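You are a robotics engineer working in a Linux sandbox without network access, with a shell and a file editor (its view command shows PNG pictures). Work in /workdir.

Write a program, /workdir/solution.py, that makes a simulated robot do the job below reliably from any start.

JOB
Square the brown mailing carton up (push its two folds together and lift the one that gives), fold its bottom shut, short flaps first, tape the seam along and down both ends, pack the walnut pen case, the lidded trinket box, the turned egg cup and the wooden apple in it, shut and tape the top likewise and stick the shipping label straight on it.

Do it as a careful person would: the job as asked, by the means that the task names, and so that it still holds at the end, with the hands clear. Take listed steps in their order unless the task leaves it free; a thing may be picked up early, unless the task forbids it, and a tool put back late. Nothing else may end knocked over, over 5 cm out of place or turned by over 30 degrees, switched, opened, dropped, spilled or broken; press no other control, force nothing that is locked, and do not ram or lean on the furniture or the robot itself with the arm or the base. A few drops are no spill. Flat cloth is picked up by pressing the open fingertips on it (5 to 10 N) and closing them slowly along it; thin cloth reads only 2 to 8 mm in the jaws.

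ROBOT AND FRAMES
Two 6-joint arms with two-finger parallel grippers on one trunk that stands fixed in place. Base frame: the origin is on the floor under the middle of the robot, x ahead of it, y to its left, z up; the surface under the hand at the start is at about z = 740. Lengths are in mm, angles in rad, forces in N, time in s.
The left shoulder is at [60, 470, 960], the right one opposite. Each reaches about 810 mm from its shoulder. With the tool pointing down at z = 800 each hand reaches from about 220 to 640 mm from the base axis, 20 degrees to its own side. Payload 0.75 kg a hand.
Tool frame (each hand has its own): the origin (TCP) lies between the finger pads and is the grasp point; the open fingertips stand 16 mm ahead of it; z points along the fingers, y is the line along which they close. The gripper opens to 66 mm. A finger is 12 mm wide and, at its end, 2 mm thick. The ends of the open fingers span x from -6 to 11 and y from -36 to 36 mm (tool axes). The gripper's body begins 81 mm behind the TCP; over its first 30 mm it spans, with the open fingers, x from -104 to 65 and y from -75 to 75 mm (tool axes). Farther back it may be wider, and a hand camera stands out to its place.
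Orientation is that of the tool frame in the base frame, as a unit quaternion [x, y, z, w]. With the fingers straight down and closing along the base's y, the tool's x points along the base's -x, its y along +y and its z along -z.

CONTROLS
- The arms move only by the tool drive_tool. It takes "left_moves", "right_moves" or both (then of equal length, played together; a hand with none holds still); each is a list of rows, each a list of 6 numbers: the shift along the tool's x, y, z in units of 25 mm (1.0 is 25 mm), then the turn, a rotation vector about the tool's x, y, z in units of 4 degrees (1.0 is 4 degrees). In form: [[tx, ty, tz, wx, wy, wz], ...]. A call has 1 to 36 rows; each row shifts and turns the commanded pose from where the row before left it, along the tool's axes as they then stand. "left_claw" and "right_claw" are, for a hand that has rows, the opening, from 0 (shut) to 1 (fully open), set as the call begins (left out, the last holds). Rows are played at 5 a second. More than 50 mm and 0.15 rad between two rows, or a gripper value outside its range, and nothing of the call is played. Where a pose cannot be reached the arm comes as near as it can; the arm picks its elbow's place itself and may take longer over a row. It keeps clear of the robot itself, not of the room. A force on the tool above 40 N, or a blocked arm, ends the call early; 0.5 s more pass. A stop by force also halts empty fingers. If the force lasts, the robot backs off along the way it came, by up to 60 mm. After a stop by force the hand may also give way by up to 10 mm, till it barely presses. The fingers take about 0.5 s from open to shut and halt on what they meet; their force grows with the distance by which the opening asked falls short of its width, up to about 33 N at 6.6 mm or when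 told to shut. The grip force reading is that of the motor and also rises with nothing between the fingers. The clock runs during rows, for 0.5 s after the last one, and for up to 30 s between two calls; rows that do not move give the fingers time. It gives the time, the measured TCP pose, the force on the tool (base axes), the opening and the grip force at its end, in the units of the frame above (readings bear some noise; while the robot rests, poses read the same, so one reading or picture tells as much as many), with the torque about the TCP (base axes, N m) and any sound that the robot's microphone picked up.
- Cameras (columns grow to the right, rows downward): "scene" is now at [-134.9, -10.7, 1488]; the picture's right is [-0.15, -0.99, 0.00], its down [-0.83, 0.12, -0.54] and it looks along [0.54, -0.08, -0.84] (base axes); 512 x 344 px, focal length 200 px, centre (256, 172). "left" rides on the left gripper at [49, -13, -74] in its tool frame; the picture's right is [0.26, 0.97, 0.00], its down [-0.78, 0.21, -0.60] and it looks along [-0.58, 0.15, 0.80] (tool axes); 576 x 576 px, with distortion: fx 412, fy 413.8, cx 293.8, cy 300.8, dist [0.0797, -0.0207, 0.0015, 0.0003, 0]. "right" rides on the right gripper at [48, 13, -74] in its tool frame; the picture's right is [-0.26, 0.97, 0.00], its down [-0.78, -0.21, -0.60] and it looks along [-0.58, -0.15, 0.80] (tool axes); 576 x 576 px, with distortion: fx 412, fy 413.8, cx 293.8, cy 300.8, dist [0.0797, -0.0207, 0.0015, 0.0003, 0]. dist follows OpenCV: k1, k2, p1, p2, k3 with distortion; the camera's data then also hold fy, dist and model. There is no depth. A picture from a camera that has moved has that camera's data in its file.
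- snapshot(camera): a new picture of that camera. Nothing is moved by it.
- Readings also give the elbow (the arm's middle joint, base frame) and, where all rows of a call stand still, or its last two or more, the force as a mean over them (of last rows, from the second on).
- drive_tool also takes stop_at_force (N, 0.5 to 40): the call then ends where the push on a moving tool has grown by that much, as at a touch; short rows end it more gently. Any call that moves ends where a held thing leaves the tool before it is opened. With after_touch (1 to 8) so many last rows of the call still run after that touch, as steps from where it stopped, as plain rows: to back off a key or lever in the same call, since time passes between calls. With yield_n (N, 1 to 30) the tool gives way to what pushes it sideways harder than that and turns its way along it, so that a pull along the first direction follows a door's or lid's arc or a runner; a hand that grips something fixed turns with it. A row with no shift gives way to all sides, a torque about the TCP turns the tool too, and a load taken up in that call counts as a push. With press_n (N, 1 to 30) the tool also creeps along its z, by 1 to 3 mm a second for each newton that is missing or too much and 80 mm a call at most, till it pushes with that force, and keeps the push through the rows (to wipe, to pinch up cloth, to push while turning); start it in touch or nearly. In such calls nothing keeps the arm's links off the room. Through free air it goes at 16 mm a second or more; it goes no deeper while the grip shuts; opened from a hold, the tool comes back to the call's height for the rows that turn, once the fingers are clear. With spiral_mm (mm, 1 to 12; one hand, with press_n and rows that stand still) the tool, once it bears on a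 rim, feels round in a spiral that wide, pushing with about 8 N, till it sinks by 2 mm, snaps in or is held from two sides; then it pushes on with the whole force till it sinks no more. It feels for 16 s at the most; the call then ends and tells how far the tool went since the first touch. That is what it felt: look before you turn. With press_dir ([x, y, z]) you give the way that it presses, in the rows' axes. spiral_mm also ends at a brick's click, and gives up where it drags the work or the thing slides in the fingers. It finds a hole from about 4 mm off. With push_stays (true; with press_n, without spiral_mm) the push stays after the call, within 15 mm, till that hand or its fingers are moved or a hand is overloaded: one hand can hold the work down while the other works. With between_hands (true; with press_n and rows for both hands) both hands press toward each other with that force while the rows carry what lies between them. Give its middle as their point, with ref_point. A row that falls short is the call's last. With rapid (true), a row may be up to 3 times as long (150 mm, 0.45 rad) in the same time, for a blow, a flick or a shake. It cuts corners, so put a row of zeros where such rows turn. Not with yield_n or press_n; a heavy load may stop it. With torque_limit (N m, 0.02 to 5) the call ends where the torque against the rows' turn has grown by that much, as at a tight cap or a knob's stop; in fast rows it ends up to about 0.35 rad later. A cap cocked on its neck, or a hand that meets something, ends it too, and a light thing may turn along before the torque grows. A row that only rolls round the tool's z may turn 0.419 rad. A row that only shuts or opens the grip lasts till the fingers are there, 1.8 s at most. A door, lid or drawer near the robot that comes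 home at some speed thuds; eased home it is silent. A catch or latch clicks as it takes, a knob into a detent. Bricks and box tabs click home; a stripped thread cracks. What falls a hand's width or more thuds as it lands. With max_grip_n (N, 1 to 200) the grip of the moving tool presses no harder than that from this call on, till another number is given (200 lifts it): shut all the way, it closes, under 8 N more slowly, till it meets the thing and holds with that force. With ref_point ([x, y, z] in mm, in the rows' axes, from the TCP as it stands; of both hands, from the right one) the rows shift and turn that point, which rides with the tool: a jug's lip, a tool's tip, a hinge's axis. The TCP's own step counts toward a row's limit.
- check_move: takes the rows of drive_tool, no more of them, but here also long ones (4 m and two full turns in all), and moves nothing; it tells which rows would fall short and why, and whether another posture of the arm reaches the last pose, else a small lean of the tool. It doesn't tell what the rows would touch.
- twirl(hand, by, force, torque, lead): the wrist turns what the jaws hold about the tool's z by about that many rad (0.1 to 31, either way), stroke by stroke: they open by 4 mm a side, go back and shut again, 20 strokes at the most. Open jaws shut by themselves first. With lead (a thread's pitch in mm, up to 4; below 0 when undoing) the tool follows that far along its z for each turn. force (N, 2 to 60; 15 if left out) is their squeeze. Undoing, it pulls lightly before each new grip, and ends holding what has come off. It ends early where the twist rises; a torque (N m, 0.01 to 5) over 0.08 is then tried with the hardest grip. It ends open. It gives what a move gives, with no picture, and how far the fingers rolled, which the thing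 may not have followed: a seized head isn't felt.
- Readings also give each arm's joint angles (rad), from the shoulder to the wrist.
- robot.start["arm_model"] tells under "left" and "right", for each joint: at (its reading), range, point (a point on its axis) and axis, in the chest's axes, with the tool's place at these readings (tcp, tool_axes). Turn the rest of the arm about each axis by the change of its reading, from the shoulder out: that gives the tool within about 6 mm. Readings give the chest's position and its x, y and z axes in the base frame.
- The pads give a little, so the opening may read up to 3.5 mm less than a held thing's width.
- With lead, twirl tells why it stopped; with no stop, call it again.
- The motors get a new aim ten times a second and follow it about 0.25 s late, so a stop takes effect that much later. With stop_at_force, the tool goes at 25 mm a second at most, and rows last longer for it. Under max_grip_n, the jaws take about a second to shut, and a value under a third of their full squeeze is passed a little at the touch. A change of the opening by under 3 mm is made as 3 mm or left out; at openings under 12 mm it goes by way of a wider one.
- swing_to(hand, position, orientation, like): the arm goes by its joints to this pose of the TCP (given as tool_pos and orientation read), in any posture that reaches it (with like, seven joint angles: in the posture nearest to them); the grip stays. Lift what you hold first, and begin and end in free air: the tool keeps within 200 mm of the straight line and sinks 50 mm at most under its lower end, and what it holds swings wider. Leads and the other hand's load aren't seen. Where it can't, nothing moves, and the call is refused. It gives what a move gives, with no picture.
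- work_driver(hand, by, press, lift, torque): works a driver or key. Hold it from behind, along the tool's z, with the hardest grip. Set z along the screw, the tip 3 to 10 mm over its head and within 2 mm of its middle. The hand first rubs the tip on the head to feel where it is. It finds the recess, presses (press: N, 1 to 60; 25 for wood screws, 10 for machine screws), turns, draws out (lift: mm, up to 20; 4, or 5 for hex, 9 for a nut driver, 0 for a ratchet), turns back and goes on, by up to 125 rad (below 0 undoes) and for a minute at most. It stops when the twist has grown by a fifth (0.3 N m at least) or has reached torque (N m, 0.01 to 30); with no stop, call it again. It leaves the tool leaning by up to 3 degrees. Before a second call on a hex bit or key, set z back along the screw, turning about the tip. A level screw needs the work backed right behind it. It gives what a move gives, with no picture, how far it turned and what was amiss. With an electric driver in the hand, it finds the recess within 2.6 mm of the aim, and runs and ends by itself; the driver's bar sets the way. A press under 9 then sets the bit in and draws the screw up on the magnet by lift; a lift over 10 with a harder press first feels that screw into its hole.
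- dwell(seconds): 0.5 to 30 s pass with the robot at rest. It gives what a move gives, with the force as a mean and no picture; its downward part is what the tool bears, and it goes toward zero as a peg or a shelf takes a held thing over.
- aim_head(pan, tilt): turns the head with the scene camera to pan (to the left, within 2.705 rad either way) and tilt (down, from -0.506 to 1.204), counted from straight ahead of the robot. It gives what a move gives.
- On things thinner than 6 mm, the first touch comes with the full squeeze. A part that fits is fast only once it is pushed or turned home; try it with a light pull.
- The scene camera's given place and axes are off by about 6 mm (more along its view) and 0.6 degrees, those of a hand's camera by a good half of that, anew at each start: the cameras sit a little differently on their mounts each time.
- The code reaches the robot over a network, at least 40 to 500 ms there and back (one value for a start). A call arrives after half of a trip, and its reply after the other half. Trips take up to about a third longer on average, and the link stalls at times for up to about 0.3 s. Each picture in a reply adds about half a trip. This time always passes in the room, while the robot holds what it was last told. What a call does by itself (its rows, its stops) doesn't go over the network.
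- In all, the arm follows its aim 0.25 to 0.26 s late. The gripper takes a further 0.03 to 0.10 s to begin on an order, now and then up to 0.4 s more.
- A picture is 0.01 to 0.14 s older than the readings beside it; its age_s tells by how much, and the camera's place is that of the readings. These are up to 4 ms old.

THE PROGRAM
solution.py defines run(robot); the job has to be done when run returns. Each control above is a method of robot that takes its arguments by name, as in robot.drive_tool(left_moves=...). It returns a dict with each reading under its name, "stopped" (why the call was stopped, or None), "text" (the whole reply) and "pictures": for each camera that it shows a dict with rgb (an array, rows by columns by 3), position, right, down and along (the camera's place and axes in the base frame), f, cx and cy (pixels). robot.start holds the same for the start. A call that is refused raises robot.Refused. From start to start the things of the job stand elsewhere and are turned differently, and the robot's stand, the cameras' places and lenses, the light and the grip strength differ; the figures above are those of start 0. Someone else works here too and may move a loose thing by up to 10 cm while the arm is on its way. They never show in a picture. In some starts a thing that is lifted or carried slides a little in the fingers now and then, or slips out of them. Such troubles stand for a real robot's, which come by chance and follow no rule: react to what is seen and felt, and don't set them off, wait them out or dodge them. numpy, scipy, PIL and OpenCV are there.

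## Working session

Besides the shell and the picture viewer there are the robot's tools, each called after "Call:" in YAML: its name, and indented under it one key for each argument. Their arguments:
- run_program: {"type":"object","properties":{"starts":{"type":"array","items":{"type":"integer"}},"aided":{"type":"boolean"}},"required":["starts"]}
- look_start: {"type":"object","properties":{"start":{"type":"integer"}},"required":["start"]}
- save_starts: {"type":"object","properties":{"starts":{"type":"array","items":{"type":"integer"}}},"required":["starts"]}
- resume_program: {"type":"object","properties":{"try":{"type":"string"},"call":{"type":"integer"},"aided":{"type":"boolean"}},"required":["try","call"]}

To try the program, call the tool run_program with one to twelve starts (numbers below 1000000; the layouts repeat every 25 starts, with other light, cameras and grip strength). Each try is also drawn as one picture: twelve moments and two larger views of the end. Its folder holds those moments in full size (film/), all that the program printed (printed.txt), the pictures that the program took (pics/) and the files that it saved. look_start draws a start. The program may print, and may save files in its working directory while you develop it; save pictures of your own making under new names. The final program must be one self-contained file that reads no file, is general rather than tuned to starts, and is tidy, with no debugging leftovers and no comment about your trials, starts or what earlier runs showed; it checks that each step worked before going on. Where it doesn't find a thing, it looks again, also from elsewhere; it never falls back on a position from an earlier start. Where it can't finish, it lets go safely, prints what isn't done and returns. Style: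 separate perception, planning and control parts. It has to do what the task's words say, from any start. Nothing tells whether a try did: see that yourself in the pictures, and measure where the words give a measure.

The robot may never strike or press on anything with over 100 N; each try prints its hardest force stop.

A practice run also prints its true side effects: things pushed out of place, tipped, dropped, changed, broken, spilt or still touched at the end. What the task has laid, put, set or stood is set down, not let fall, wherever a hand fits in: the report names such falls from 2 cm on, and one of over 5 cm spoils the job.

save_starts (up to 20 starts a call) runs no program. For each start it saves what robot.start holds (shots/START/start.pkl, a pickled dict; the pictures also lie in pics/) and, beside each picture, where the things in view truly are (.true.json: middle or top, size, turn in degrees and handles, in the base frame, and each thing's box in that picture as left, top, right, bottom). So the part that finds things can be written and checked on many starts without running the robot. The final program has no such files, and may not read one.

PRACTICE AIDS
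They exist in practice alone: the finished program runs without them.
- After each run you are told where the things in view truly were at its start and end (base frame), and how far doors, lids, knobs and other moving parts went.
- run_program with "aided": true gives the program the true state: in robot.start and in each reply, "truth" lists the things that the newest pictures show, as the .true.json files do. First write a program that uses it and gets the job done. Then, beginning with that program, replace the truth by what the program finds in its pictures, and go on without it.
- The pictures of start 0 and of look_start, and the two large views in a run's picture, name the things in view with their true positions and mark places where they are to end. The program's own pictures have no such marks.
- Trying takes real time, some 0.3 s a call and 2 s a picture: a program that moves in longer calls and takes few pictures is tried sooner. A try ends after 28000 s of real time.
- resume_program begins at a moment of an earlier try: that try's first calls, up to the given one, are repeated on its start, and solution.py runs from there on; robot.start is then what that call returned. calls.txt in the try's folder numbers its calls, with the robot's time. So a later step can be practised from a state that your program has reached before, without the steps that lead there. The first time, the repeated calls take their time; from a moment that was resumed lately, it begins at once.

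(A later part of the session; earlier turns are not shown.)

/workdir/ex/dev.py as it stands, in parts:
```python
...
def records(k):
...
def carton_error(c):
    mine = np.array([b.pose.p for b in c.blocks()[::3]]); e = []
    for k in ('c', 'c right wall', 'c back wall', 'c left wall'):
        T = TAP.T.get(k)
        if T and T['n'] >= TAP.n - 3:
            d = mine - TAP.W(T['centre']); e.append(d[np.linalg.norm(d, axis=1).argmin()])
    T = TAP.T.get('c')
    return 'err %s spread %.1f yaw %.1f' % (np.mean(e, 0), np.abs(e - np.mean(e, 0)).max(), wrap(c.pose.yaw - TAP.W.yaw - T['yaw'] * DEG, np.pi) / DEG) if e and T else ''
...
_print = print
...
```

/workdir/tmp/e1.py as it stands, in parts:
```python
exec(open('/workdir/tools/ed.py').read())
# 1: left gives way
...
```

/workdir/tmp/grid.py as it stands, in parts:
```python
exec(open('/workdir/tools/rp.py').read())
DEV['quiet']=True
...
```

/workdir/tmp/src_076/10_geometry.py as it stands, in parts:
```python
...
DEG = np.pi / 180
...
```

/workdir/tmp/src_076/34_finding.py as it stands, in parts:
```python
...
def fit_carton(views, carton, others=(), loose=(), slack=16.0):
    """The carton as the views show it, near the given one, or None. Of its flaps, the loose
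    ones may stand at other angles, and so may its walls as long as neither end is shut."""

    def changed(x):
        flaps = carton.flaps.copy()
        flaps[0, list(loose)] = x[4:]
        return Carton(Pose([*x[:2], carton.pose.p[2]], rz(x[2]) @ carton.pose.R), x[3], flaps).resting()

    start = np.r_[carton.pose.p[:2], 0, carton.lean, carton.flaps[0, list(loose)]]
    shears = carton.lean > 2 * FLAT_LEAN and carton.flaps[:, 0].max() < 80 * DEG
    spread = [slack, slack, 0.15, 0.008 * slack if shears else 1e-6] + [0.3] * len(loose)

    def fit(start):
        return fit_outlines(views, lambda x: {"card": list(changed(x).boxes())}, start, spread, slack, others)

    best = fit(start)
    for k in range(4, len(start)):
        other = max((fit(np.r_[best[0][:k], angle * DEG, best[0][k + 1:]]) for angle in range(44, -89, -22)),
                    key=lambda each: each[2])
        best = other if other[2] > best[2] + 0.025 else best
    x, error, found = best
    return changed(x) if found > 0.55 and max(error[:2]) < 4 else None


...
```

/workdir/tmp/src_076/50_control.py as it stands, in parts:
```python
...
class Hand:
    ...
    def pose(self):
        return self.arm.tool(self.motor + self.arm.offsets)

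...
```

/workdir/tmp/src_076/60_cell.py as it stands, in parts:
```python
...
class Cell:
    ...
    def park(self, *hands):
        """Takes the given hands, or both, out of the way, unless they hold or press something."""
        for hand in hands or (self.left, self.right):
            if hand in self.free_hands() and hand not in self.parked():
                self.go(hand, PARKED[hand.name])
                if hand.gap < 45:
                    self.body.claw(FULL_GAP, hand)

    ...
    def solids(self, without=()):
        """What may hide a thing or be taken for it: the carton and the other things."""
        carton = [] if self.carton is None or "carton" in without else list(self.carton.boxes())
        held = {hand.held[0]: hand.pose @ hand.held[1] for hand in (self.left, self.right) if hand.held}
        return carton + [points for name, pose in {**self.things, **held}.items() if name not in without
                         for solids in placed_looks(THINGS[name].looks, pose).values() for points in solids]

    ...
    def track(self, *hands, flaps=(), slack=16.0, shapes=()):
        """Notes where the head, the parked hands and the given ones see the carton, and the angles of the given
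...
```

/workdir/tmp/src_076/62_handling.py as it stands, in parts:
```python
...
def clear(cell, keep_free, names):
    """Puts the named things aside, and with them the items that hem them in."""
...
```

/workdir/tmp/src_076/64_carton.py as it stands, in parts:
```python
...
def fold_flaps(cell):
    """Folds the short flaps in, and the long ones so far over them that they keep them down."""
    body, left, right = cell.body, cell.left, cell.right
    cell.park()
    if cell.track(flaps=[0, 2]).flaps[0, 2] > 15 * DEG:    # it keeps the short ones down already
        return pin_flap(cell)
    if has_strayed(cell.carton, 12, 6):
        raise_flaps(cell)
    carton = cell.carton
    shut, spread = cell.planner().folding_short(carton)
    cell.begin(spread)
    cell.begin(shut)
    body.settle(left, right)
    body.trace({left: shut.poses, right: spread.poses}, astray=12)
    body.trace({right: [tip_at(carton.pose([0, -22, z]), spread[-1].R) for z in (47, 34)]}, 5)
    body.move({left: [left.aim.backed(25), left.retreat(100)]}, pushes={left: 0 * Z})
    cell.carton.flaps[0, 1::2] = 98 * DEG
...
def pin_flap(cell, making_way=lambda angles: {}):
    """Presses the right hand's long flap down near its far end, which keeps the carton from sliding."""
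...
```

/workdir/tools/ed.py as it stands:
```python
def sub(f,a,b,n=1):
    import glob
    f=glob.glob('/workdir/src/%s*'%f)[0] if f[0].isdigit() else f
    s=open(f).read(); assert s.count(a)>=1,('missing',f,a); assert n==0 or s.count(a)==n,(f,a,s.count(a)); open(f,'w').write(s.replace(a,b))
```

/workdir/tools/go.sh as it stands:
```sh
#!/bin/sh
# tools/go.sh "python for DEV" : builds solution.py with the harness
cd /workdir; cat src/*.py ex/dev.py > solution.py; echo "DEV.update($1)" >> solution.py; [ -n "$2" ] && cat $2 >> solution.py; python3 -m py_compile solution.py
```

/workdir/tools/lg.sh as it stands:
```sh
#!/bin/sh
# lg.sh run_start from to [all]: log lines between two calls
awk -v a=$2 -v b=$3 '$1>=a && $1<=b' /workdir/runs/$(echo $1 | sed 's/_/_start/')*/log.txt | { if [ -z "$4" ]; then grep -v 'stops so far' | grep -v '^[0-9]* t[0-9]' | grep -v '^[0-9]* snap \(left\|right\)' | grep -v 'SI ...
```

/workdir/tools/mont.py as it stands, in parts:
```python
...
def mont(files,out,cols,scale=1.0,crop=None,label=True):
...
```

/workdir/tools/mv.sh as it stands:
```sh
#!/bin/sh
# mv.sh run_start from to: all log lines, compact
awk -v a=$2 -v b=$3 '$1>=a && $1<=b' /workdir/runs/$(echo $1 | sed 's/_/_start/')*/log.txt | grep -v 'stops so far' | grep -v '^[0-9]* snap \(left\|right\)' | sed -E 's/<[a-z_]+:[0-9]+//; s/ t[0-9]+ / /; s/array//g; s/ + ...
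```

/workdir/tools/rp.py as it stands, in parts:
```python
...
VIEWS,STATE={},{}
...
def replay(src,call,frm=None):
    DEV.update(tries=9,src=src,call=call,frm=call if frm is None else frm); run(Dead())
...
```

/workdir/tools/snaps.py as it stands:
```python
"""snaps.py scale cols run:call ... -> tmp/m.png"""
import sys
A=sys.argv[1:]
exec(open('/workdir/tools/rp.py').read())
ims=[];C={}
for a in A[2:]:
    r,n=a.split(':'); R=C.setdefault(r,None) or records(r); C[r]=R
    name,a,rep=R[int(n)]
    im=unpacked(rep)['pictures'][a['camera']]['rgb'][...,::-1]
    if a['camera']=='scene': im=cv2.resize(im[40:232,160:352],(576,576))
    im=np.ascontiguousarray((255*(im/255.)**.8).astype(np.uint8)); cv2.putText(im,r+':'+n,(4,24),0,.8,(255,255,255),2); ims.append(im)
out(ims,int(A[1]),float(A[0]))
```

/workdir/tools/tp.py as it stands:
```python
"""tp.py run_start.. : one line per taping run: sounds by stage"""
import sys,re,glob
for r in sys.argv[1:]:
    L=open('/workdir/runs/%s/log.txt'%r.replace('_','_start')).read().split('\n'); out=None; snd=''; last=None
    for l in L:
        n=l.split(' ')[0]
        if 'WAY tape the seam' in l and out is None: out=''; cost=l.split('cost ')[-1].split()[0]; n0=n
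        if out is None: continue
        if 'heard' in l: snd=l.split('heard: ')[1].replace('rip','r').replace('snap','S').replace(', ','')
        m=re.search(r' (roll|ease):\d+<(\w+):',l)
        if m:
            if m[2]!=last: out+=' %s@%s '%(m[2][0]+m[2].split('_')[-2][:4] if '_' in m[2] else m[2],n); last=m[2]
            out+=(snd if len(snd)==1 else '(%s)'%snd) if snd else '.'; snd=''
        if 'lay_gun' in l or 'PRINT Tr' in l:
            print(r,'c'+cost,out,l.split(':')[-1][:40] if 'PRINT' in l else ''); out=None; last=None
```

View /workdir/runs/076_start8/film.png

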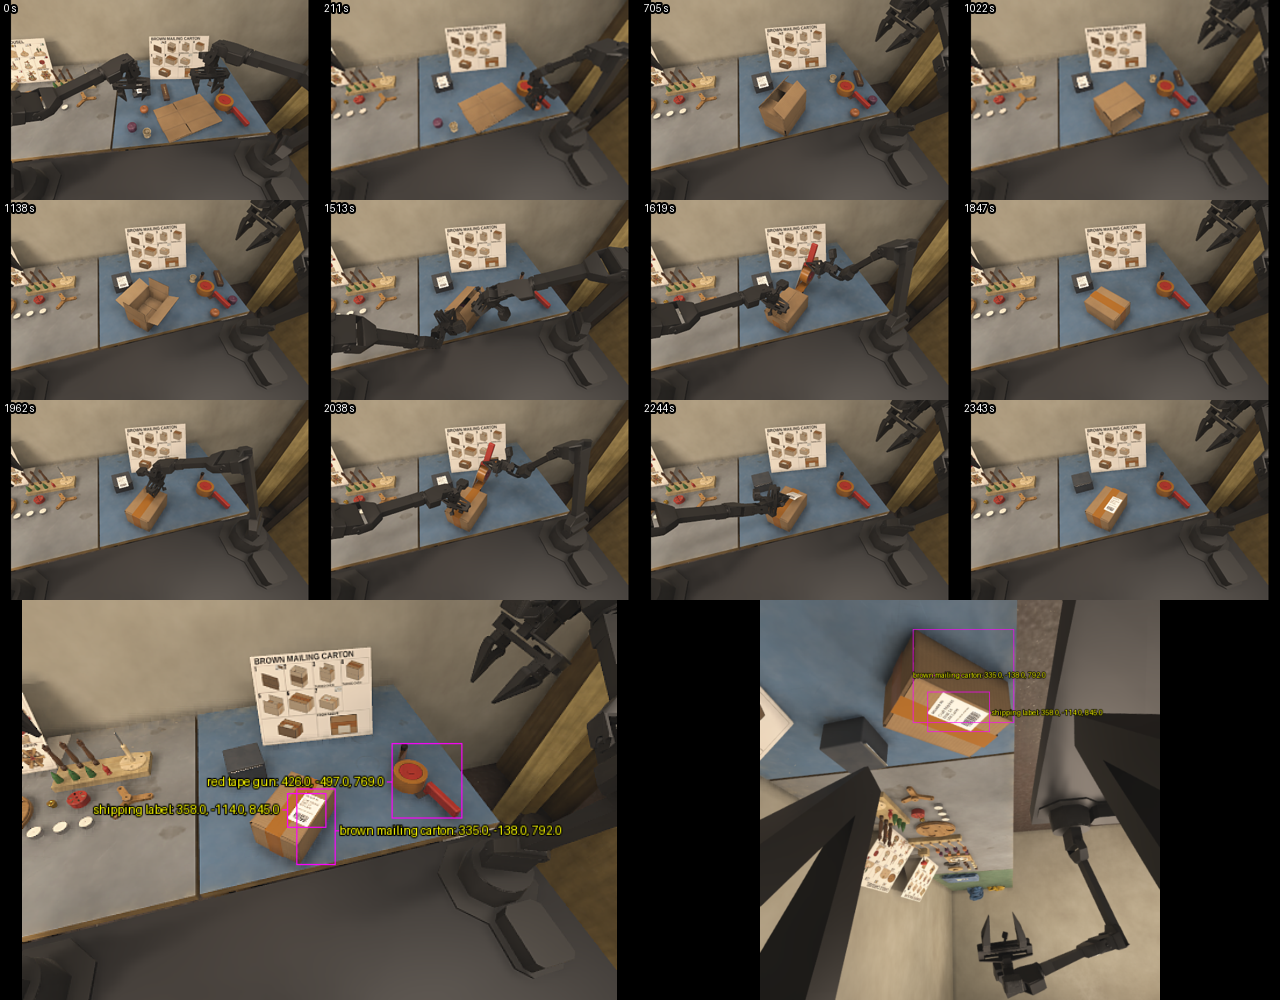

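```bash
cd /workdir; python3 tools/tp.py 076_8 076_1 076_0 076_2 076_11 076_13 | cut -c1-330; W=200 tools/lg.sh 076_8 335 385 'TRACK|PRINT|at |snap|STEP'
```

```text
076_8 c0  ufar@442 ...r...r ofar@450 r......r. aalon@465 r.rrrrrr onear@473 ..... dnear@478 rr..r. cut@484 ..S 
076_8 c36  ufar@892 ...r...r ofar@900 ........(rr) aalon@913 ..rrrrrr onear@921 ..... dnear@926 .... cut@930 ....S 
076_8 c36  ufar@1111 ....r..r ofar@1119 .r.....r. aalon@1132 r.rrrrrr onear@1140 ..... dnear@1145 .... cut@1149 .....S 
076_1 c0  ufar@470 ...r...r ofar@478 r.......r aalon@492 ..rrrrrr onear@500 ....r dnear@505 r.... cut@510 ..S 
076_1 c36  ufar@935 ...r...r ofar@943 .r....... aalon@956 rr..rrrr onear@964 ........... dnear@975 ... cut@978 .....S 
076_1 c36  ufar@1165 ...r....r....r.r. ofar@1182 r......r. aalon@1196 .r.rrrrr onear@1204 r..... dnear@1210 .... cut@1214 ...............  the blade doesn't cut the tape.
076_1 c36  ufar@1311 S..r....r...r..rr ofar@1328 .r....... aalon@1341 r.rrrrrr onear@1349 r..... dnear@1355 .... cut@1359 .....S 
076_0 c0  ufar@420 ....r..r ofar@428 r......r. aalon@442 r.rrrrrr onear@450 r...r dnear@455 .r.r.. cut@461 .S 
076_0 c36  ufar@850 ....r.r. ofar@858 r......r. aalon@871 r.rrrrrr onear@879 ..... dnear@884 rr.r.(Sr) cut@890 .S 
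076_2 c0  ufar@431 ...r..r. ofar@439 r.......r aalon@453 ..rrrrrr onear@461 ....r dnear@466 .r..r. cut@472 .S 
076_2 c36  ufar@923 ....r.r. ofar@931 r......r. aalon@945 r.rrrrrr onear@953 ..... dnear@958 rr..r. cut@964 .S 
076_11 c0  ufar@388 ...r..r. ofar@396 r......r. aalon@409 r..rrrrr onear@417 r...r dnear@422 .r.r.. cut@428 .S 
076_11 c36  ufar@855 ...r..r. ofar@863 r.......r aalon@876 r.rrrrrr onear@884 ..... dnear@889 rr.r.(Sr) cut@895 .S 
076_13 c0  ufar@423 ...r..r. ofar@431 r.......r aalon@445 r.rrrrrr onear@453 r...r dnear@458 .r.r.. cut@464 .S 
076_13 c36  ufar@855 ...r..r. ofar@863 r.......r aalon@878 .r.rrrrr onear@886 r....r dnear@892 .r..r. cut@898 .S 
```

```bash
cd /workdir && cat tools/lg.sh; grep -nE 'TRACK|PRINT|  at |STEP' runs/076_start8/log.txt | awk -F: '{print $2 $3 $4 $5 $6 $7 $8 $9}' | awk '$1>=300 && $1<=400' | cut -c1-230;  grep -E 'TRACK|PRINT|  at |STEP' runs/076_start1/log.txt | awk '$1>=340 && $1<=420' | cut -c1-230; grep -E 'snap' runs/076_start8/log.txt | awk '$1>=340 && $1<=400' | cut -c1-150
```

```text
#!/bin/sh
# lg.sh run_start from to [all]: log lines between two calls
awk -v a=$2 -v b=$3 '$1>=a && $1<=b' /workdir/runs/$(echo $1 | sed 's/_/_start/')*/log.txt | { if [ -z "$4" ]; then grep -v 'stops so far' | grep -v '^[0-9]* t[0-9]' | grep -v '^[0-9]* snap \(left\|right\)' | grep -v 'SIGHT .* None True'; else grep -- "$4"; fi; } | sed 's/array//g; s/  */ /g' | cut -c1-${W:-200}
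318 TRACK fold_flaps2653<attempt3078 [354.8 -69.4 861.8] yaw -47.6 lean 87.7 [ 3. 98.  1. 98.] err [-4.   0.3  0.8] spread 0.7 yaw 0.8 0.1s
336 TRACK fold_flaps2666<attempt3078 [354.9 -70.3 861.8] yaw -47.9 lean 88.9 [ 3. 88. 62. 88.] err [-0.9  1.4  0.3] spread 1.0 yaw 0.5 0.1s
354 TRACK pin_flap2682<fold_flaps2672 [350.2 -76.  861.8] yaw -46.7 lean 89.8 [40. 88. 62. 88.] err [-1.8  1.2  0.8] spread 1.7 yaw 0.7 0.1s
369 STEP 5 tape the bottom t675
370 TRACK FAILED hold_shut2717<tape3056
370 PRINT Trouble with the step 'tape the bottom' the carton isn't as it should be.
370   at attempt3078 > <lambda>3000 > tape3056 > hold_shut2717 > track2237
370 PRINT failed at call 370
385 TRACK pin_flap2682<hold_shut2716 [363.8 -64.7 861.8] yaw -43.9 lean 89.7 [40. 88. 40. 88.] err [-0.9 -0.7  0.8] spread 0.0 yaw 1.5 0.3s
399 TRACK hold_shut2717<tape3056 [364.8 -66.3 861.8] yaw -44.4 lean 89.7 [90. 88. 40. 88.] err [0.7 0.7 0.8] spread 1.0 yaw 0.9 0.2s
356 TRACK fold_flaps:2666<attempt:3078 [354.1 -74.4 861.8] yaw -50.1 lean 89.6 [ 1. 88. 62. 88.] err [-1.9  0.8  0. ] spread 0.8 yaw -0.1 0.1s
375 TRACK pin_flap:2682<fold_flaps:2672 [350.5 -78.  861.8] yaw -49.2 lean 90.1 [40. 88. 62. 88.] err [-2.   1.4  0.8] spread 1.4 yaw 0.7 0.1s
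390 STEP 5 tape the bottom t656
391 TRACK FAILED hold_shut:2717<tape:3056
391 PRINT Trouble with the step 'tape the bottom': the carton isn't as it should be.
391   at attempt:3078 > <lambda>:3000 > tape:3056 > hold_shut:2717 > track:2237
391 PRINT failed at call 391
407 TRACK pin_flap:2682<hold_shut:2716 [364.4 -69.8 861.8] yaw -47.6 lean 90.0 [40. 88. 40. 88.] err [-0.7 -0.9  0.8] spread 0.0 yaw 0.3 0.3s
354 snap scene bbf=62 btf=0 bw=89 fbf=46 ftf=2 lbf=88 ltf=-0 lw=91 rbf=87 rw=91
370 snap scene bbf=36 bw=90 fbf=90 ftf=3 lbf=90 lw=90 rbf=90 rtf=0 rw=90
383 snap scene bbf=36 fbf=50 lbf=86
384 snap left bbf=36 fbf=50 lbf=86
385 snap right bbf=36 fbf=50 lbf=86
398 snap scene bbf=36 bw=90 fbf=90 ftf=3 lbf=90 lw=90 rbf=90 rtf=0 rw=90
399 snap left bbf=36 bw=90 fbf=90 ftf=3 lbf=90 lw=90 rbf=90 rtf=0 rw=90
```

```bash
cd /workdir && python3 tools/snaps.py 0.8 3 76_8:370 76_8:398 76_8:399; W=190 tools/mv.sh 076_8 355 370; cat tools/rp.py | head -50
```

```text
355 begin:2083| r [344 -173 983] lag [2 0 -1] F [2 3 0] gap 44
356 trace:1977| r [352 -167 980] lag [0 0 -0] F [-2 -2 -1] push [1 0 -0] gap 44| l [304 7 936] lag [8 6 0] F [-2 0 5] push [-2 0 -5] gap 2
357 trace:1977| r [358 -160 976] lag [1 0 -1] F [-2 -2 0] push [1 1 -0] gap 44| l [306 8 936] lag [6 5 0] F [-2 0 5] push [-0 2 -4] gap 2
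358 trace:1977| r [365 -156 968] lag [-0 1 0] F [-2 -3 -2] push [2 1 -1] gap 44| l [316 19 942] lag [-1 -3 -0] F [1 -4 1] push [0 3 -4] gap 2
359 trace:1977| r [369 -151 964] lag [0 0 -0] F [-2 -3 -1] push [2 2 -1] gap 44| l [319 21 947] lag [-0 -2 -0] F [0 -3 1] push [0 2 -4] gap 2
360 trace:1977| r [372 -147 960] lag [1 0 -1] F [-3 -2 -1] push [2 2 -1] gap 44| l [321 23 950] lag [-0 -2 0] F [0 -2 1] push [0 0 -4] gap 2
361 trace:1977| r [377 -143 955] lag [0 -0 -1] F [-3 -2 1] push [3 3 -2] gap 44| l [322 24 952] lag [-0 -2 0] F [0 0 2] push [1 -0 -4] gap 2
362 trace:1977| r [381 -139 949] lag [-0 -1 -1] F [-3 -2 2] push [3 3 -3] gap 44| l [322 24 952] lag [-0 -2 0] F [0 -1 3] push [1 -1 -4] gap 2
363 trace:1977| r [384 -136 941] lag [-1 -1 -2] F [-2 -1 4] push [2 2 -4] gap 44| l [322 23 952] lag [-0 -1 0] F [-1 -1 2] push [1 -2 -4] gap 2
364 trace:1977| r [385 -136 932] lag [-1 -0 -3] F [1 2 8] push [1 1 -5] gap 44| l [321 23 952] lag [0 -1 0] F [2 -2 0] push [1 -3 -4] gap 2
365 trace:1977| r [384 -136 931] lag [-0 -0 -1] F [1 2 8] push [0 0 -7] gap 44| l [321 23 953] lag [0 -1 -0] F [2 -3 2] push [2 -4 -4] gap 2
366 pin_flap:2685| r [384 -137 929] lag [-0 0 -0] F [0 2 13] push [-0 -0 -13] gap 44
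367 fold_flaps:2673| l [321 23 954] lag [0 -1 -0] F [1 -2 0] gap 2
368 claw:2008| l [321 23 954] lag [0 -1 -1] F [1 0 0] gap 15
369 fold_flaps:2675| l [291 55 950] lag [0 0 2] F [2 -3 -3] gap 15
369 STEP 5 tape the bottom t675
370 snap scene bbf=36 bw=90 fbf=90 ftf=3 lbf=90 lw=90 rbf=90 rtf=0 rw=90
370 TRACK FAILED hold_shut:2717
370 PRINT Trouble with the step 'tape the bottom': the carton isn't as it should be.
370 at attempt:3078 > <lambda>:3000 > tape:3056 > hold_shut:2717 > track:2237
370 PRINT failed at call 370
"""offline replay: exec this, then replay(run, call[, frm]) -> JOB, VIEWS{n: view}, STATE{n: (things, carton)}. old=True uses the run's own code"""
import glob,os,sys,copy
os.makedirs('/workdir/tmp/rp',exist_ok=True); os.chdir('/workdir/tmp/rp'); sys.path.append('/workdir/tools'); from mont import mont
SRC=os.environ.get('OLD')
exec(compile(open(glob.glob('/workdir/runs/%03d_*/solution.py'%int(SRC.split('_')[0]))[0]).read().split('\nDEV.update')[0] if SRC else ''.join(open(f).read() for f in sorted(glob.glob('/workdir/src/*.py'))+['/workdir/ex/dev.py']),'/workdir/solution.py','exec'))
VIEWS,STATE={},{}
def _v(r,t,e,*a): VIEWS[TAP.n]=r; STATE[TAP.n]=(dict(JOB.cell.things),copy.deepcopy(JOB.cell.carton),dict(TAP.T)) if 'JOB' in globals() else None
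wrap_(Eyes,'view',_v)
class Dead:
    class Refused(Exception): pass
    def __getattr__(s,k): raise Ended
def replay(src,call,frm=None):
    DEV.update(tries=9,src=src,call=call,frm=call if frm is None else frm); run(Dead())
def draw(view,solids=(),col=(0,255,0),im=None,hidden=True,crop=None,z=None):
    z=z or (1 if view.hand else 3)
    if im is None:
        im=(255*(view.rgb[...,::-1]/255.)**.7).astype(np.uint8).copy()
        if hidden: im[view.hidden>0,2]=np.minimum(im[view.hidden>0,2].astype(int)+40,255)
        im=cv2.resize(im,None,fx=z,fy=z,interpolation=cv2.INTER_CUBIC)
    for s in solids:
        if np.min((s-view.pose.p)@view.pose.R[:,2])>20: cv2.polylines(im,[cv2.convexHull((((view.project(thickened(s))+.5)*z-.5)*8).astype(np.int32))],True,col,1,cv2.LINE_AA,3)
    return im
def around(im,view,p,r,z=None):
    z=z or (1 if view.hand else 3); u,v=(view.project(p)*z).astype(int); im=cv2.copyMakeBorder(im,r,r,r,r,0); return im[v:v+2*r,u:u+2*r]
def out(ims,cols=3,scale=1): mont(ims,'/workdir/tmp/m.png',cols,scale)
```

View /workdir/tmp/m.png

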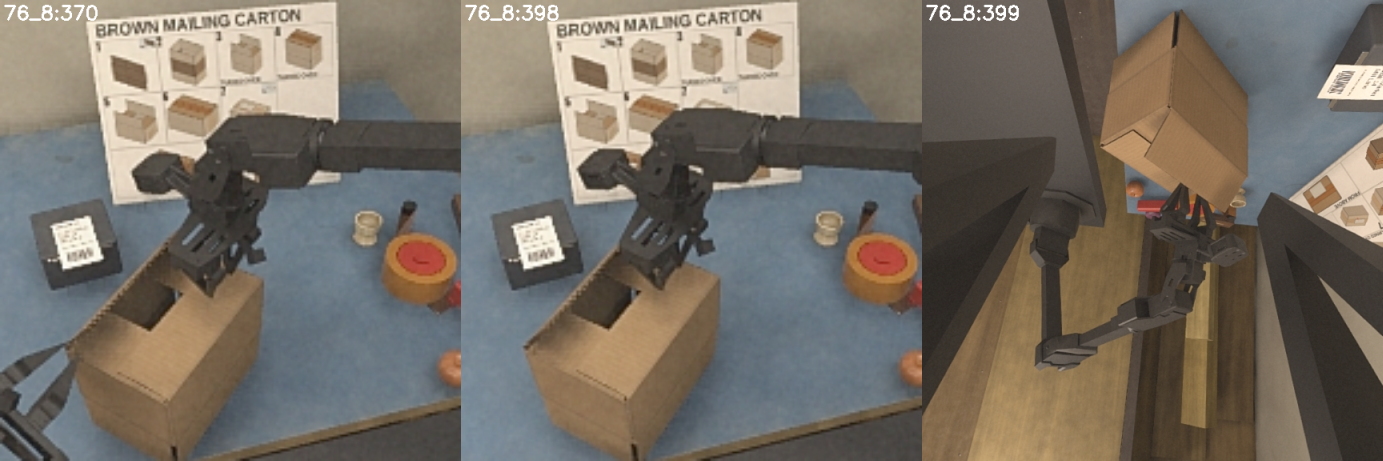

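```bash
cd /workdir && cat > tmp/t2.py <<'EOF'
exec(open('/workdir/tools/rp.py').read())
_fo=fit_outlines
LASTF=[]
def fit_outlines(*a,**k):
    r=_fo(*a,**k); LASTF.append((round(r[2],2),r[1][:2].round(1))); return r
for src,call in (('76_8',370),('76_1',391)):
    replay(src,call); v=VIEWS[call]; things,c,T=STATE[call]; c=copy.deepcopy(c)
    oth=JOB.cell.solids(['carton'])
    for a,loose in ((25,[]),(36,[]),(36,[2]),(25,[2])):
        c.flaps[0,2]=a*DEG; LASTF.clear(); r=fit_carton([v],c,oth,loose); _print(src,a,loose,r and (r.pose.p,r.flaps[0]/DEG,carton_error(r)),LASTF[:1])
EOF
OMP_NUM_THREADS=1 python3 tmp/t2.py 2>&1 | grep -v '^Trouble\|^failed\|^ended'; for s in 0 2 11 13 8 1; do grep -E 'TRACK.*hold_shut:2717' -B2 runs/076_start$s/log.txt | grep -E 'snap scene|TRACK' | cut -c1-170; done
```

```text
76_8 25 [] None [(np.float64(0.34), array([2.4, 0.9]))]
76_8 36 [] (array([360. , -69.6, 861.8]), array([90., 88., 36., 88.]), 'err [-0.6  0.6  0.5] spread 0.8 yaw 0.8') [(np.float64(0.86), array([0.8, 0.6]))]
76_8 36 [2] (array([359.9, -69.7, 861.8]), array([90. , 88. , 36.1, 88. ]), 'err [-0.6  0.6  0.5] spread 0.8 yaw 0.8') [(np.float64(0.86), array([0.8, 0.6]))]
76_8 25 [2] (array([360. , -69.7, 861.8]), array([90. , 88. , 44.3, 88. ]), 'err [-0.6  0.6  0.5] spread 0.8 yaw 0.8') [(np.float64(0.68), array([2.2, 0.6]))]
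76_1 25 [] None [(np.float64(0.51), array([2., 1.]))]
76_1 36 [] (array([357.3, -73.6, 861.8]), array([90., 88., 36., 88.]), 'err [-2.7  0.5  0.8] spread 0.9 yaw -0.6') [(np.float64(0.95), array([0.8, 0.7]))]
76_1 36 [2] (array([357.4, -73.6, 861.8]), array([90., 88., 36., 88.]), 'err [-2.7  0.6  0.8] spread 1.0 yaw -0.7') [(np.float64(0.94), array([0.8, 0.7]))]
76_1 25 [2] (array([357.7, -73.5, 861.8]), array([90. , 88. , 44.5, 88. ]), 'err [-2.4  0.7  0.8] spread 0.9 yaw -0.6') [(np.float64(0.71), array([2.4, 0.7]))]
367 snap scene bbf=37 bw=90 fbf=90 ftf=1 lbf=90 lw=90 rbf=90 rtf=0 rw=90
367 TRACK hold_shut:2717<tape:3056 [353.7 -62.4 861.8] yaw -44.8 lean 88.3 [90. 88. 25. 88.] err [-5.  -1.3  0.8] spread 4.1 yaw 3.4 0.1s
806 snap scene btf=90 bw=90 fbf=90 ftf=16 ltf=90 lw=90 rbf=90 rtf=90 rw=90
806 TRACK hold_shut:2717<tape:3056 [400.9 -68.3 792.2] yaw -47.5 lean 90.0 [90. 88. 25. 88.] err [8.3 3.1 0.2] spread 1.2 yaw -0.3 0.1s
384 snap scene bbf=36 bw=90 fbf=90 ftf=2 lbf=90 lw=90 rbf=90 rtf=0 rw=90
384 TRACK hold_shut:2717<tape:3056 [350.3 -72.5 861.8] yaw -44.2 lean 90.0 [90. 88. 25. 88.] err [-8.5 -2.7  0.8] spread 6.5 yaw 5.1 0.1s
878 snap scene bbf=90 btf=90 bw=90 ftf=15 ltf=90 lw=90 rbf=90 rtf=90 rw=90
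878 TRACK hold_shut:2717<tape:3056 [389.9 -77.6 792.2] yaw -46.6 lean 90.0 [90. 88. 25. 88.] err [5.9 2.3 0.2] spread 1.5 yaw 0.7 0.1s
341 snap scene bbf=36 bw=90 fbf=90 ftf=3 lbf=90 lw=90 rbf=90 rtf=0 rw=90
341 TRACK hold_shut:2717<tape:3056 [362.9 -65.5 861.8] yaw -49.0 lean 89.9 [90. 88. 25. 88.] err [4.8 2.3 0.8] spread 2.0 yaw -1.5 0.1s
811 snap scene btf=90 bw=90 fbf=90 ftf=18 ltf=90 lw=90 rbf=90 rtf=90 rw=90
811 TRACK hold_shut:2717<tape:3056 [389.5 -74.  792.2] yaw -47.9 lean 90.0 [90. 88. 25. 88.] err [6.5 3.  0.2] spread 1.4 yaw -0.4 0.1s
374 snap scene bbf=36 bw=90 fbf=90 ftf=3 lbf=90 lw=90 rbf=90 rtf=0 rw=90
374 TRACK hold_shut:2717<tape:3056 [349.4 -68.8 861.8] yaw -45.1 lean 88.7 [90. 88. 25. 88.] err [-7.  -1.7  0.3] spread 2.8 yaw 1.8 0.1s
811 snap scene bbf=90 btf=90 bw=90 fbf=90 ftf=14 ltf=90 lw=90 rbf=90 rtf=90 rw=90
811 TRACK hold_shut:2717<tape:3056 [382.6 -81.5 792.2] yaw -49.1 lean 90.0 [90. 88. 25. 88.] err [ 6.5  1.5 -0. ] spread 0.8 yaw -0.1 0.1s
370 snap scene bbf=36 bw=90 fbf=90 ftf=3 lbf=90 lw=90 rbf=90 rtf=0 rw=90
370 TRACK FAILED hold_shut:2717<tape:3056
398 snap scene bbf=36 bw=90 fbf=90 ftf=3 lbf=90 lw=90 rbf=90 rtf=0 rw=90
399 TRACK hold_shut:2717<tape:3056 [364.8 -66.3 861.8] yaw -44.4 lean 89.7 [90. 88. 40. 88.] err [0.7 0.7 0.8] spread 1.0 yaw 0.9 0.2s
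847 snap scene btf=90 bw=90 fbf=90 ftf=16 ltf=90 lw=90 rbf=90 rtf=90 rw=90
847 TRACK hold_shut:2717<tape:3056 [388.5 -80.4 792.2] yaw -46.4 lean 90.0 [90. 88. 25. 88.] err [3.2 1.5 0.2] spread 1.3 yaw 0.9 0.1s
1067 snap scene btf=90 bw=90 ftf=90 ltf=90 lw=90 rtf=90 rw=90
1068 TRACK hold_shut:2717<tape:3056 [390.2 -81.9 792.2] yaw -42.7 lean 90.0 [90. 88. 40. 88.] err [ 0.2 -0.   0.2] spread 1.2 yaw 0.7 0.2s
391 snap scene bbf=37 bw=90 fbf=90 ftf=3 lbf=90 lw=90 rbf=90 rtf=0 rw=90
391 TRACK FAILED hold_shut:2717<tape:3056
421 snap scene bbf=37 bw=90 fbf=90 ftf=2 lbf=90 lw=90 rbf=90 rtf=0 rw=90
422 TRACK hold_shut:2717<tape:3056 [363.9 -70.5 861.8] yaw -47.1 lean 90.0 [90. 88. 40. 88.] err [-1.2 -0.1  0.5] spread 1.0 yaw 0.8 0.2s
886 snap scene btf=90 bw=90 fbf=90 ftf=13 ltf=90 lw=90 rbf=90 rtf=90 rw=90
886 TRACK hold_shut:2717<tape:3056 [385.1 -81.4 792.2] yaw -46.2 lean 90.0 [90. 88. 25. 88.] err [6.3 1.2 0.2] spread 1.5 yaw 0.7 0.1s
1118 snap scene btf=90 bw=90 ftf=90 ltf=90 lw=90 rtf=90 rw=90
1119 TRACK hold_shut:2717<tape:3056 [390.9 -83.7 792.2] yaw -44.7 lean 90.0 [90. 88. 40. 88.] err [-0.4  0.2  0.2] spread 0.7 yaw 0.2 0.2s
1269 snap scene btf=90 bw=90 ftf=90 ltf=90 lw=90 rtf=90 rw=90
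1270 TRACK hold_shut:2717<tape:3056 [390.8 -83.2 792.2] yaw -44.5 lean 90.0 [90. 88. 40. 88.] err [-0.6  0.4  0.2] spread 0.9 yaw 0.4 0.2s
```

```bash
cd /workdir && cat > tmp/e2.py <<'EOF'
exec(open('/workdir/tools/ed.py').read())
sub('34','for angle in range(44, -89, -22))','for angle in range(88, -89, -22))')
sub('64','''        pin_flap(cell)
    carton = cell.track()
''','''        pin_flap(cell)
    cell.park()
    carton = cell.track(flaps=[2])
''')
EOF
python3 tmp/e2.py; grep -H "left the tool" runs/0[5-7]*/log.txt | grep STOP | cut -c1-110; W=170 tools/lg.sh 076_13 52 85 | head -30; grep -H "slid in\|slipped" runs/0[5-7]*/log.txt | cut -c1-150
```

```text
runs/066_start4/log.txt:89 STOP stopped in row 1 (right hand): the held thing left the tool; the commanded pos
runs/071_start10/log.txt:978 STOP stopped in row 8 (right hand): the held thing left the tool; the commanded p
runs/071_start4/log.txt:1034 STOP stopped in row 7 (right hand): the held thing left the tool; the commanded p
runs/072_start10/log.txt:675 STOP stopped (right hand): the held thing left the tool; the commanded pose is no
runs/073_start7/log.txt:137 STOP stopped in row 14 (right hand): the held thing left the tool; the commanded p
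runs/073_start7/log.txt:434 STOP stopped in row 9 (right hand): the held thing left the tool; the commanded po
runs/074_start9/log.txt:63 STOP stopped in row 1 (right hand): the held thing left the tool; the commanded pos
runs/076_start13/log.txt:64 STOP stopped in row 3 (right hand): the held thing left the tool; the commanded po
57 SIGHT apple right True [452. 39.1] 0 err [-2. 3.8] 0.0 age 0 0.0s
64 STOP stopped in row 3 (right hand): the held thing left the tool; the commanded pose is now the measured one
64 PRINT Trouble with the step 'make room': a move was stopped (stopped in row 3 (right hand): the held thing left the tool; the commanded pose is now the measured one).
64 at attempt:3078 > make_room:3028 > clear:2407 > <genexpr>:2407 > put_aside:2389 > <genexpr>:2389 > move_item:2283 > move:1947 > follow:1911
64 PRINT failed at call 64
72 snap scene 
74 TRACK track_lean:2481<make_room:3023 [ 431.3 -192.1 745.9] yaw -93.3 lean 2.0 [0. 0. 0. 0.] err [ 0.4 -0.2 -0.3] spread 0.0 yaw -0.3 0.2s
75 snap scene 
75 WORKPLACE ([(([ 402., -125.]), -93)], ['trinket box', 'egg cup', 'apple']) 2.4s
75 WAY take the tape gun room 21 cost 0 right
75 WAY take the tape gun room 21 cost 0 right
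75 MOVING [('right', 15, ([375.1, 14.6]), 0), ('right', 14, ([ 280., -455.]), 0)] 0.0s
78 SIGHT apple right True [376.4 13.3] -75 err [-1. 0.3] 0.0 age 0 0.0s
78 WAY take the tape gun room 21 cost 0 right
78 MOVING [('right', 15, ([376.4, 13.3]), 0), ('right', 14, ([ 280., -455.]), 0)] 0.0s
85 SIGHT apple right True [376.3 12.9] -75 err [-1. -0.1] 0.0 age 0 0.0s
```

```bash
cd /workdir && ls runs | sed -n '/^06[6-9]\|^07/p' | tr '\n' ' '; echo; for r in 066_4:89 071_10:978 071_4:1034 072_10:675 073_7:137 073_7:434 074_9:63; do a=${r%:*}; n=${r#*:}; f=runs/$(echo $a | sed 's/_/_start/')/log.txt; echo "== $r"; awk -v n=$n '$1==n' $f | grep -E '^[0-9]+ (t[0-9]|  at)' | sed 's/  */ /g' | cut -c1-210; done; cat > tmp/t3.py <<'EOF'
exec(open('/workdir/tools/rp.py').read())
for src,n in (('66_4',89),('71_10',978),('71_4',1034),('72_10',675),('73_7',137),('73_7',434),('74_9',63),('76_13',64)):
    R=records(src); _print(src,n,R[n][2].get('heard'),R[n][2]['right_tool_pos'], [R[k][2].get('heard') for k in range(n+1,n+3) if k in R])
    seen=0
    for k in range(n,min(n+40,max(R))+1):
        T=[t for t in (R[k][2].get('truth') or []) if not t['name'].startswith(('brown','label'))] if not isinstance(R[k][2],str) else []
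        if T and R[k][0]=='snapshot':
            _print('  ',k,R[k][1],[{a:b for a,b in t.items() if a not in('box',)} for t in T if 'gun' in t['name'] and n>400][:1]); seen+=1
            if seen>0: break
EOF
python3 tmp/t3.py 2>&1 | cut -c1-420
```

```text
066_start0 066_start10 066_start11 066_start2 066_start4 066_start5 066_start6 066_start8 067_start0 067_start10 067_start2 067_start4 067_start6 067_start8 068_start4 069_start4 070_start4 071_start0 071_start10 071_start4 071_start8 072_start1 072_start10 072_start3 072_start7 072_start8 072_start9 073_start10 073_start7 073_start8 073_start9 074_start0 074_start2 074_start5 074_start6 074_start8 074_start9 075_start17 075_start6 076_start0 076_start1 076_start11 076_start13 076_start2 076_start8 
== 066_4:89
89 t198 begin:1961<put_down:2152 | r [362.7 164.4 806.3] lag [0. 0. 0.] F [-1 -4 0] push [0. 0. 0.] gap 0.0
89 at attempt:2769 > make_room:2736 > clear:2273 > <genexpr>:2273 > put_aside:2255 > <genexpr>:2255 > move_item:2147 > put_down:2152 > begin:1961 > go:1956 > travel:1819 > follow:1799
== 071_10:978
978 t1521 begin:1977<__init__:2612 | r [ 593.4 -339.8 972.2] lag [0. 0. 0.] F [ 0 0 -1] push [0. 0. 0.] gap 0.0
978 at attempt:2849 > <lambda>:2783 > tape:2833 > __init__:2612 > begin:1977 > go:1972 > travel:1830 > follow:1815
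== 071_4:1034
1034 t1805 take_gun:2207<tape:2832 | r [ 422.4 -558.3 816.7] lag [0. 0. 0.] F [0 0 0] push [0. 0. 0.] gap 0.0
1034 at attempt:2849 > <lambda>:2783 > tape:2832 > take_gun:2207 > move:1851 > follow:1815
== 072_10:675
675 at attempt:2876 > tape:2858 > __init__:2617 > begin:1984 > go:1979 > travel:1836 > swing:1848
== 073_7:137
137 t244 begin:1993<put_down:2190 | r [ 506. -159.7 876. ] lag [0. 0. 0.] F [ 0 -1 0] push [0. 0. 0.] gap 0.0
137 at attempt:2903 > make_room:2853 > clear:2309 > <genexpr>:2309 > put_aside:2291 > <genexpr>:2291 > move_item:2185 > put_down:2190 > begin:1993 > go:1988 > travel:1846 > follow:1831
== 073_7:434
434 t685 take_gun:2223<tape:2883 | r [ 438.2 -641.9 827.7] lag [0. 0. 0.] F [-1 0 0] push [0. 0. 0.] gap 0.0
434 at attempt:2903 > tape:2883 > take_gun:2223 > move:1867 > follow:1831
== 074_9:63
63 t126 begin:2048<put_down:2254 | r [386.6 56.9 816.9] lag [0. 0. 0.] F [-1 -2 -1] push [0. 0. 0.] gap 0.0
63 at attempt:3018 > make_room:2968 > clear:2372 > <genexpr>:2372 > put_aside:2354 > <genexpr>:2354 > move_item:2249 > put_down:2254 > begin:2048 > go:2043 > travel:1891 > follow:1876
66_4 89 None [365.5, 153.7, 801.8] [None, None]
   95 {'camera': 'scene'} []
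71_10 978 thud [591.3, -331.4, 975.7] [None, None]
   993 {'camera': 'scene'} []
71_4 1034 None [412.1, -555.3, 820.8] [None, None]
   1048 {'camera': 'scene'} [{'name': 'red tape gun', 'centre': [432.0, -533.0, 769.0], 'size': [307.0, 125.0, 58.0], 'yaw': 7.0, 'tilt': 0, 'foot_top_z': [740.0, 798.0], 'handles': [[341.0, -561.0, 769.0]]}]
72_10 675 thud [639.7, -453.8, 1079.7] []
73_7 137 thud [509.4, -148.9, 876.7] [None, None]
   145 {'camera': 'scene'} []
73_7 434 None [443.9, -643.0, 822.1] []
74_9 63 None [389.1, 59.2, 817.0] [None, None]
   71 {'camera': 'scene'} []
76_13 64 None [460.6, 27.5, 823.3] [None, None]
   72 {'camera': 'scene'} []
```

```bash
cd /workdir && ls runs/071_start10 runs/071_start10/film | head -40 | tr '\n' ' '; for r in 071_start10 072_start10 073_start7 060_start4; do echo; echo == $r; grep -v '^failed\|^ended' runs/$r/printed.txt | tail -5 | cut -c1-200; done; python3 - <<'EOF'
import sys,glob,cv2
sys.path.append('/workdir/tools'); from mont import mont
ims=[]
for r in ('071_start10','072_start10','073_start7','060_start4'):
    im=cv2.imread('/workdir/runs/%s/film.png'%r); h=im.shape[0]; ims.append(im[600:,20:620])
mont(ims,'/workdir/tmp/m.png',2,1)
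EOF
```

```text
runs/071_start10: calls.txt ck_00_0000.pkl ck_01_0042.pkl ck_02_0108.pkl ck_03_0159.pkl ck_04_0183.pkl ck_05_0273.pkl ck_06_0407.pkl ck_07_0433.pkl ck_08_0453.pkl ck_09_0486.pkl ck_10_0531.pkl ck_11_0552.pkl ck_12_0579.pkl ck_13_0603.pkl ck_14_0640.pkl ck_15_0734.pkl film film.png log.txt parent.json pics printed.txt rec.pkl solution.py  runs/071_start10/film: 00_0s.png 01_192s.png 02_465s.png 03_694s.png 04_848s.png 05_1014s.png 06_1197s.png 07_1336s.png 08_1395s.png 09_1462s.png 10_1563s.png 11_1634s.png 
== 071_start10
Trouble with the step 'tape the top': the tape isn't on all of the seam.
Trouble with the step 'tape the top': there is no room or reach to tape the seam.
Trouble with the step 'tape the top': a move was stopped (stopped in row 8 (right hand): the held thing left the tool; the commanded pose is now the measured one).
Trouble with the step 'tape the top': a move was stopped (out of reach).

== 072_start10
Trouble with the step 'tape the bottom': the blade doesn't cut the tape.
Trouble with the step 'tape the bottom': the blade doesn't cut the tape.
Trouble with the step 'tape the bottom': there is no room or reach to tape the seam.
Trouble with the step 'tape the bottom': the right arm did not swing through.

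== 073_start7
Trouble with the step 'make room': the fingers missed the apple.
Trouble with the step 'make room': a move was stopped (stopped in row 14 (right hand): the held thing left the tool; the commanded pose is now the measured one).
Trouble with the step 'tape the bottom': a move was stopped (stopped in row 9 (right hand): the held thing left the tool; the commanded pose is now the measured one).

== 060_start4
Trouble with the step 'spread the flaps': the carton isn't as it should be.
```

View /workdir/tmp/m.png

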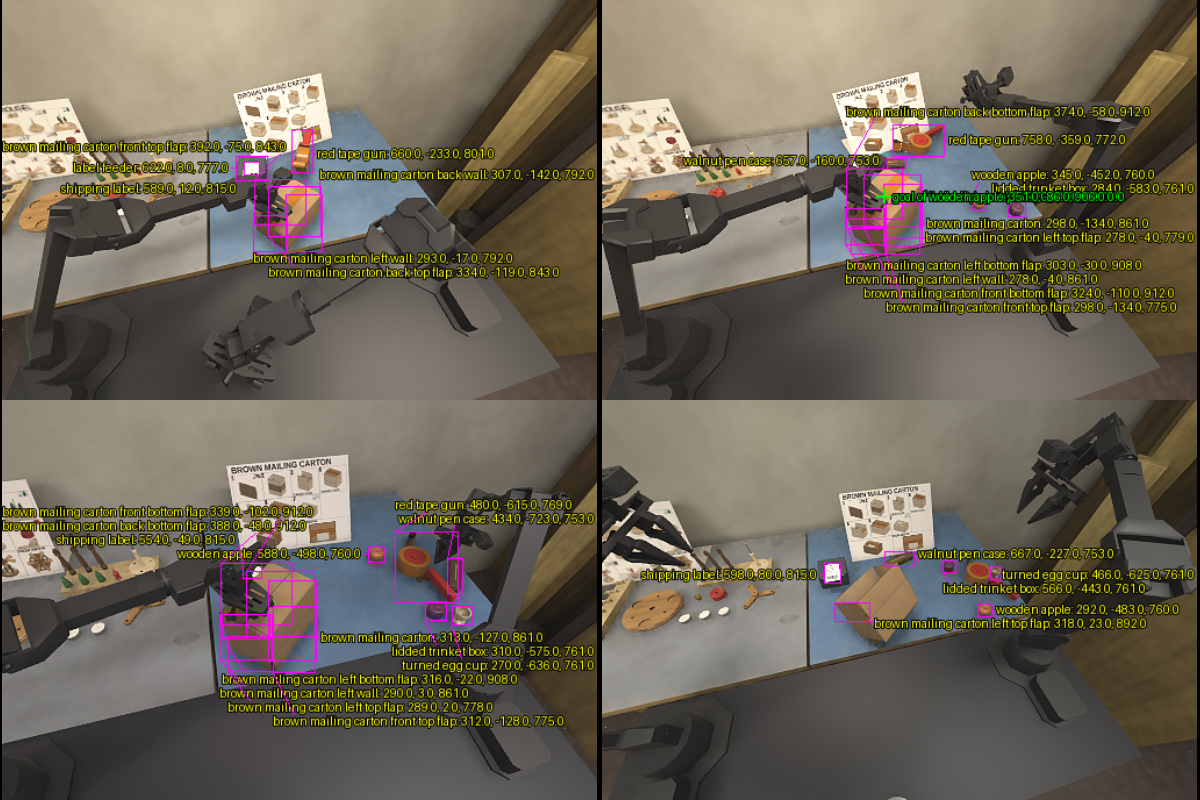

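```bash
cd /workdir
export OMP_NUM_THREADS=1; python3 tools/mock.py 0 | tail -1; tools/go.sh "tries=5" && rm -rf tmp/src_077 && cp -r src tmp/src_077
```

```text
  OK calls 634 pics 132 t 1190 cpu 20
```

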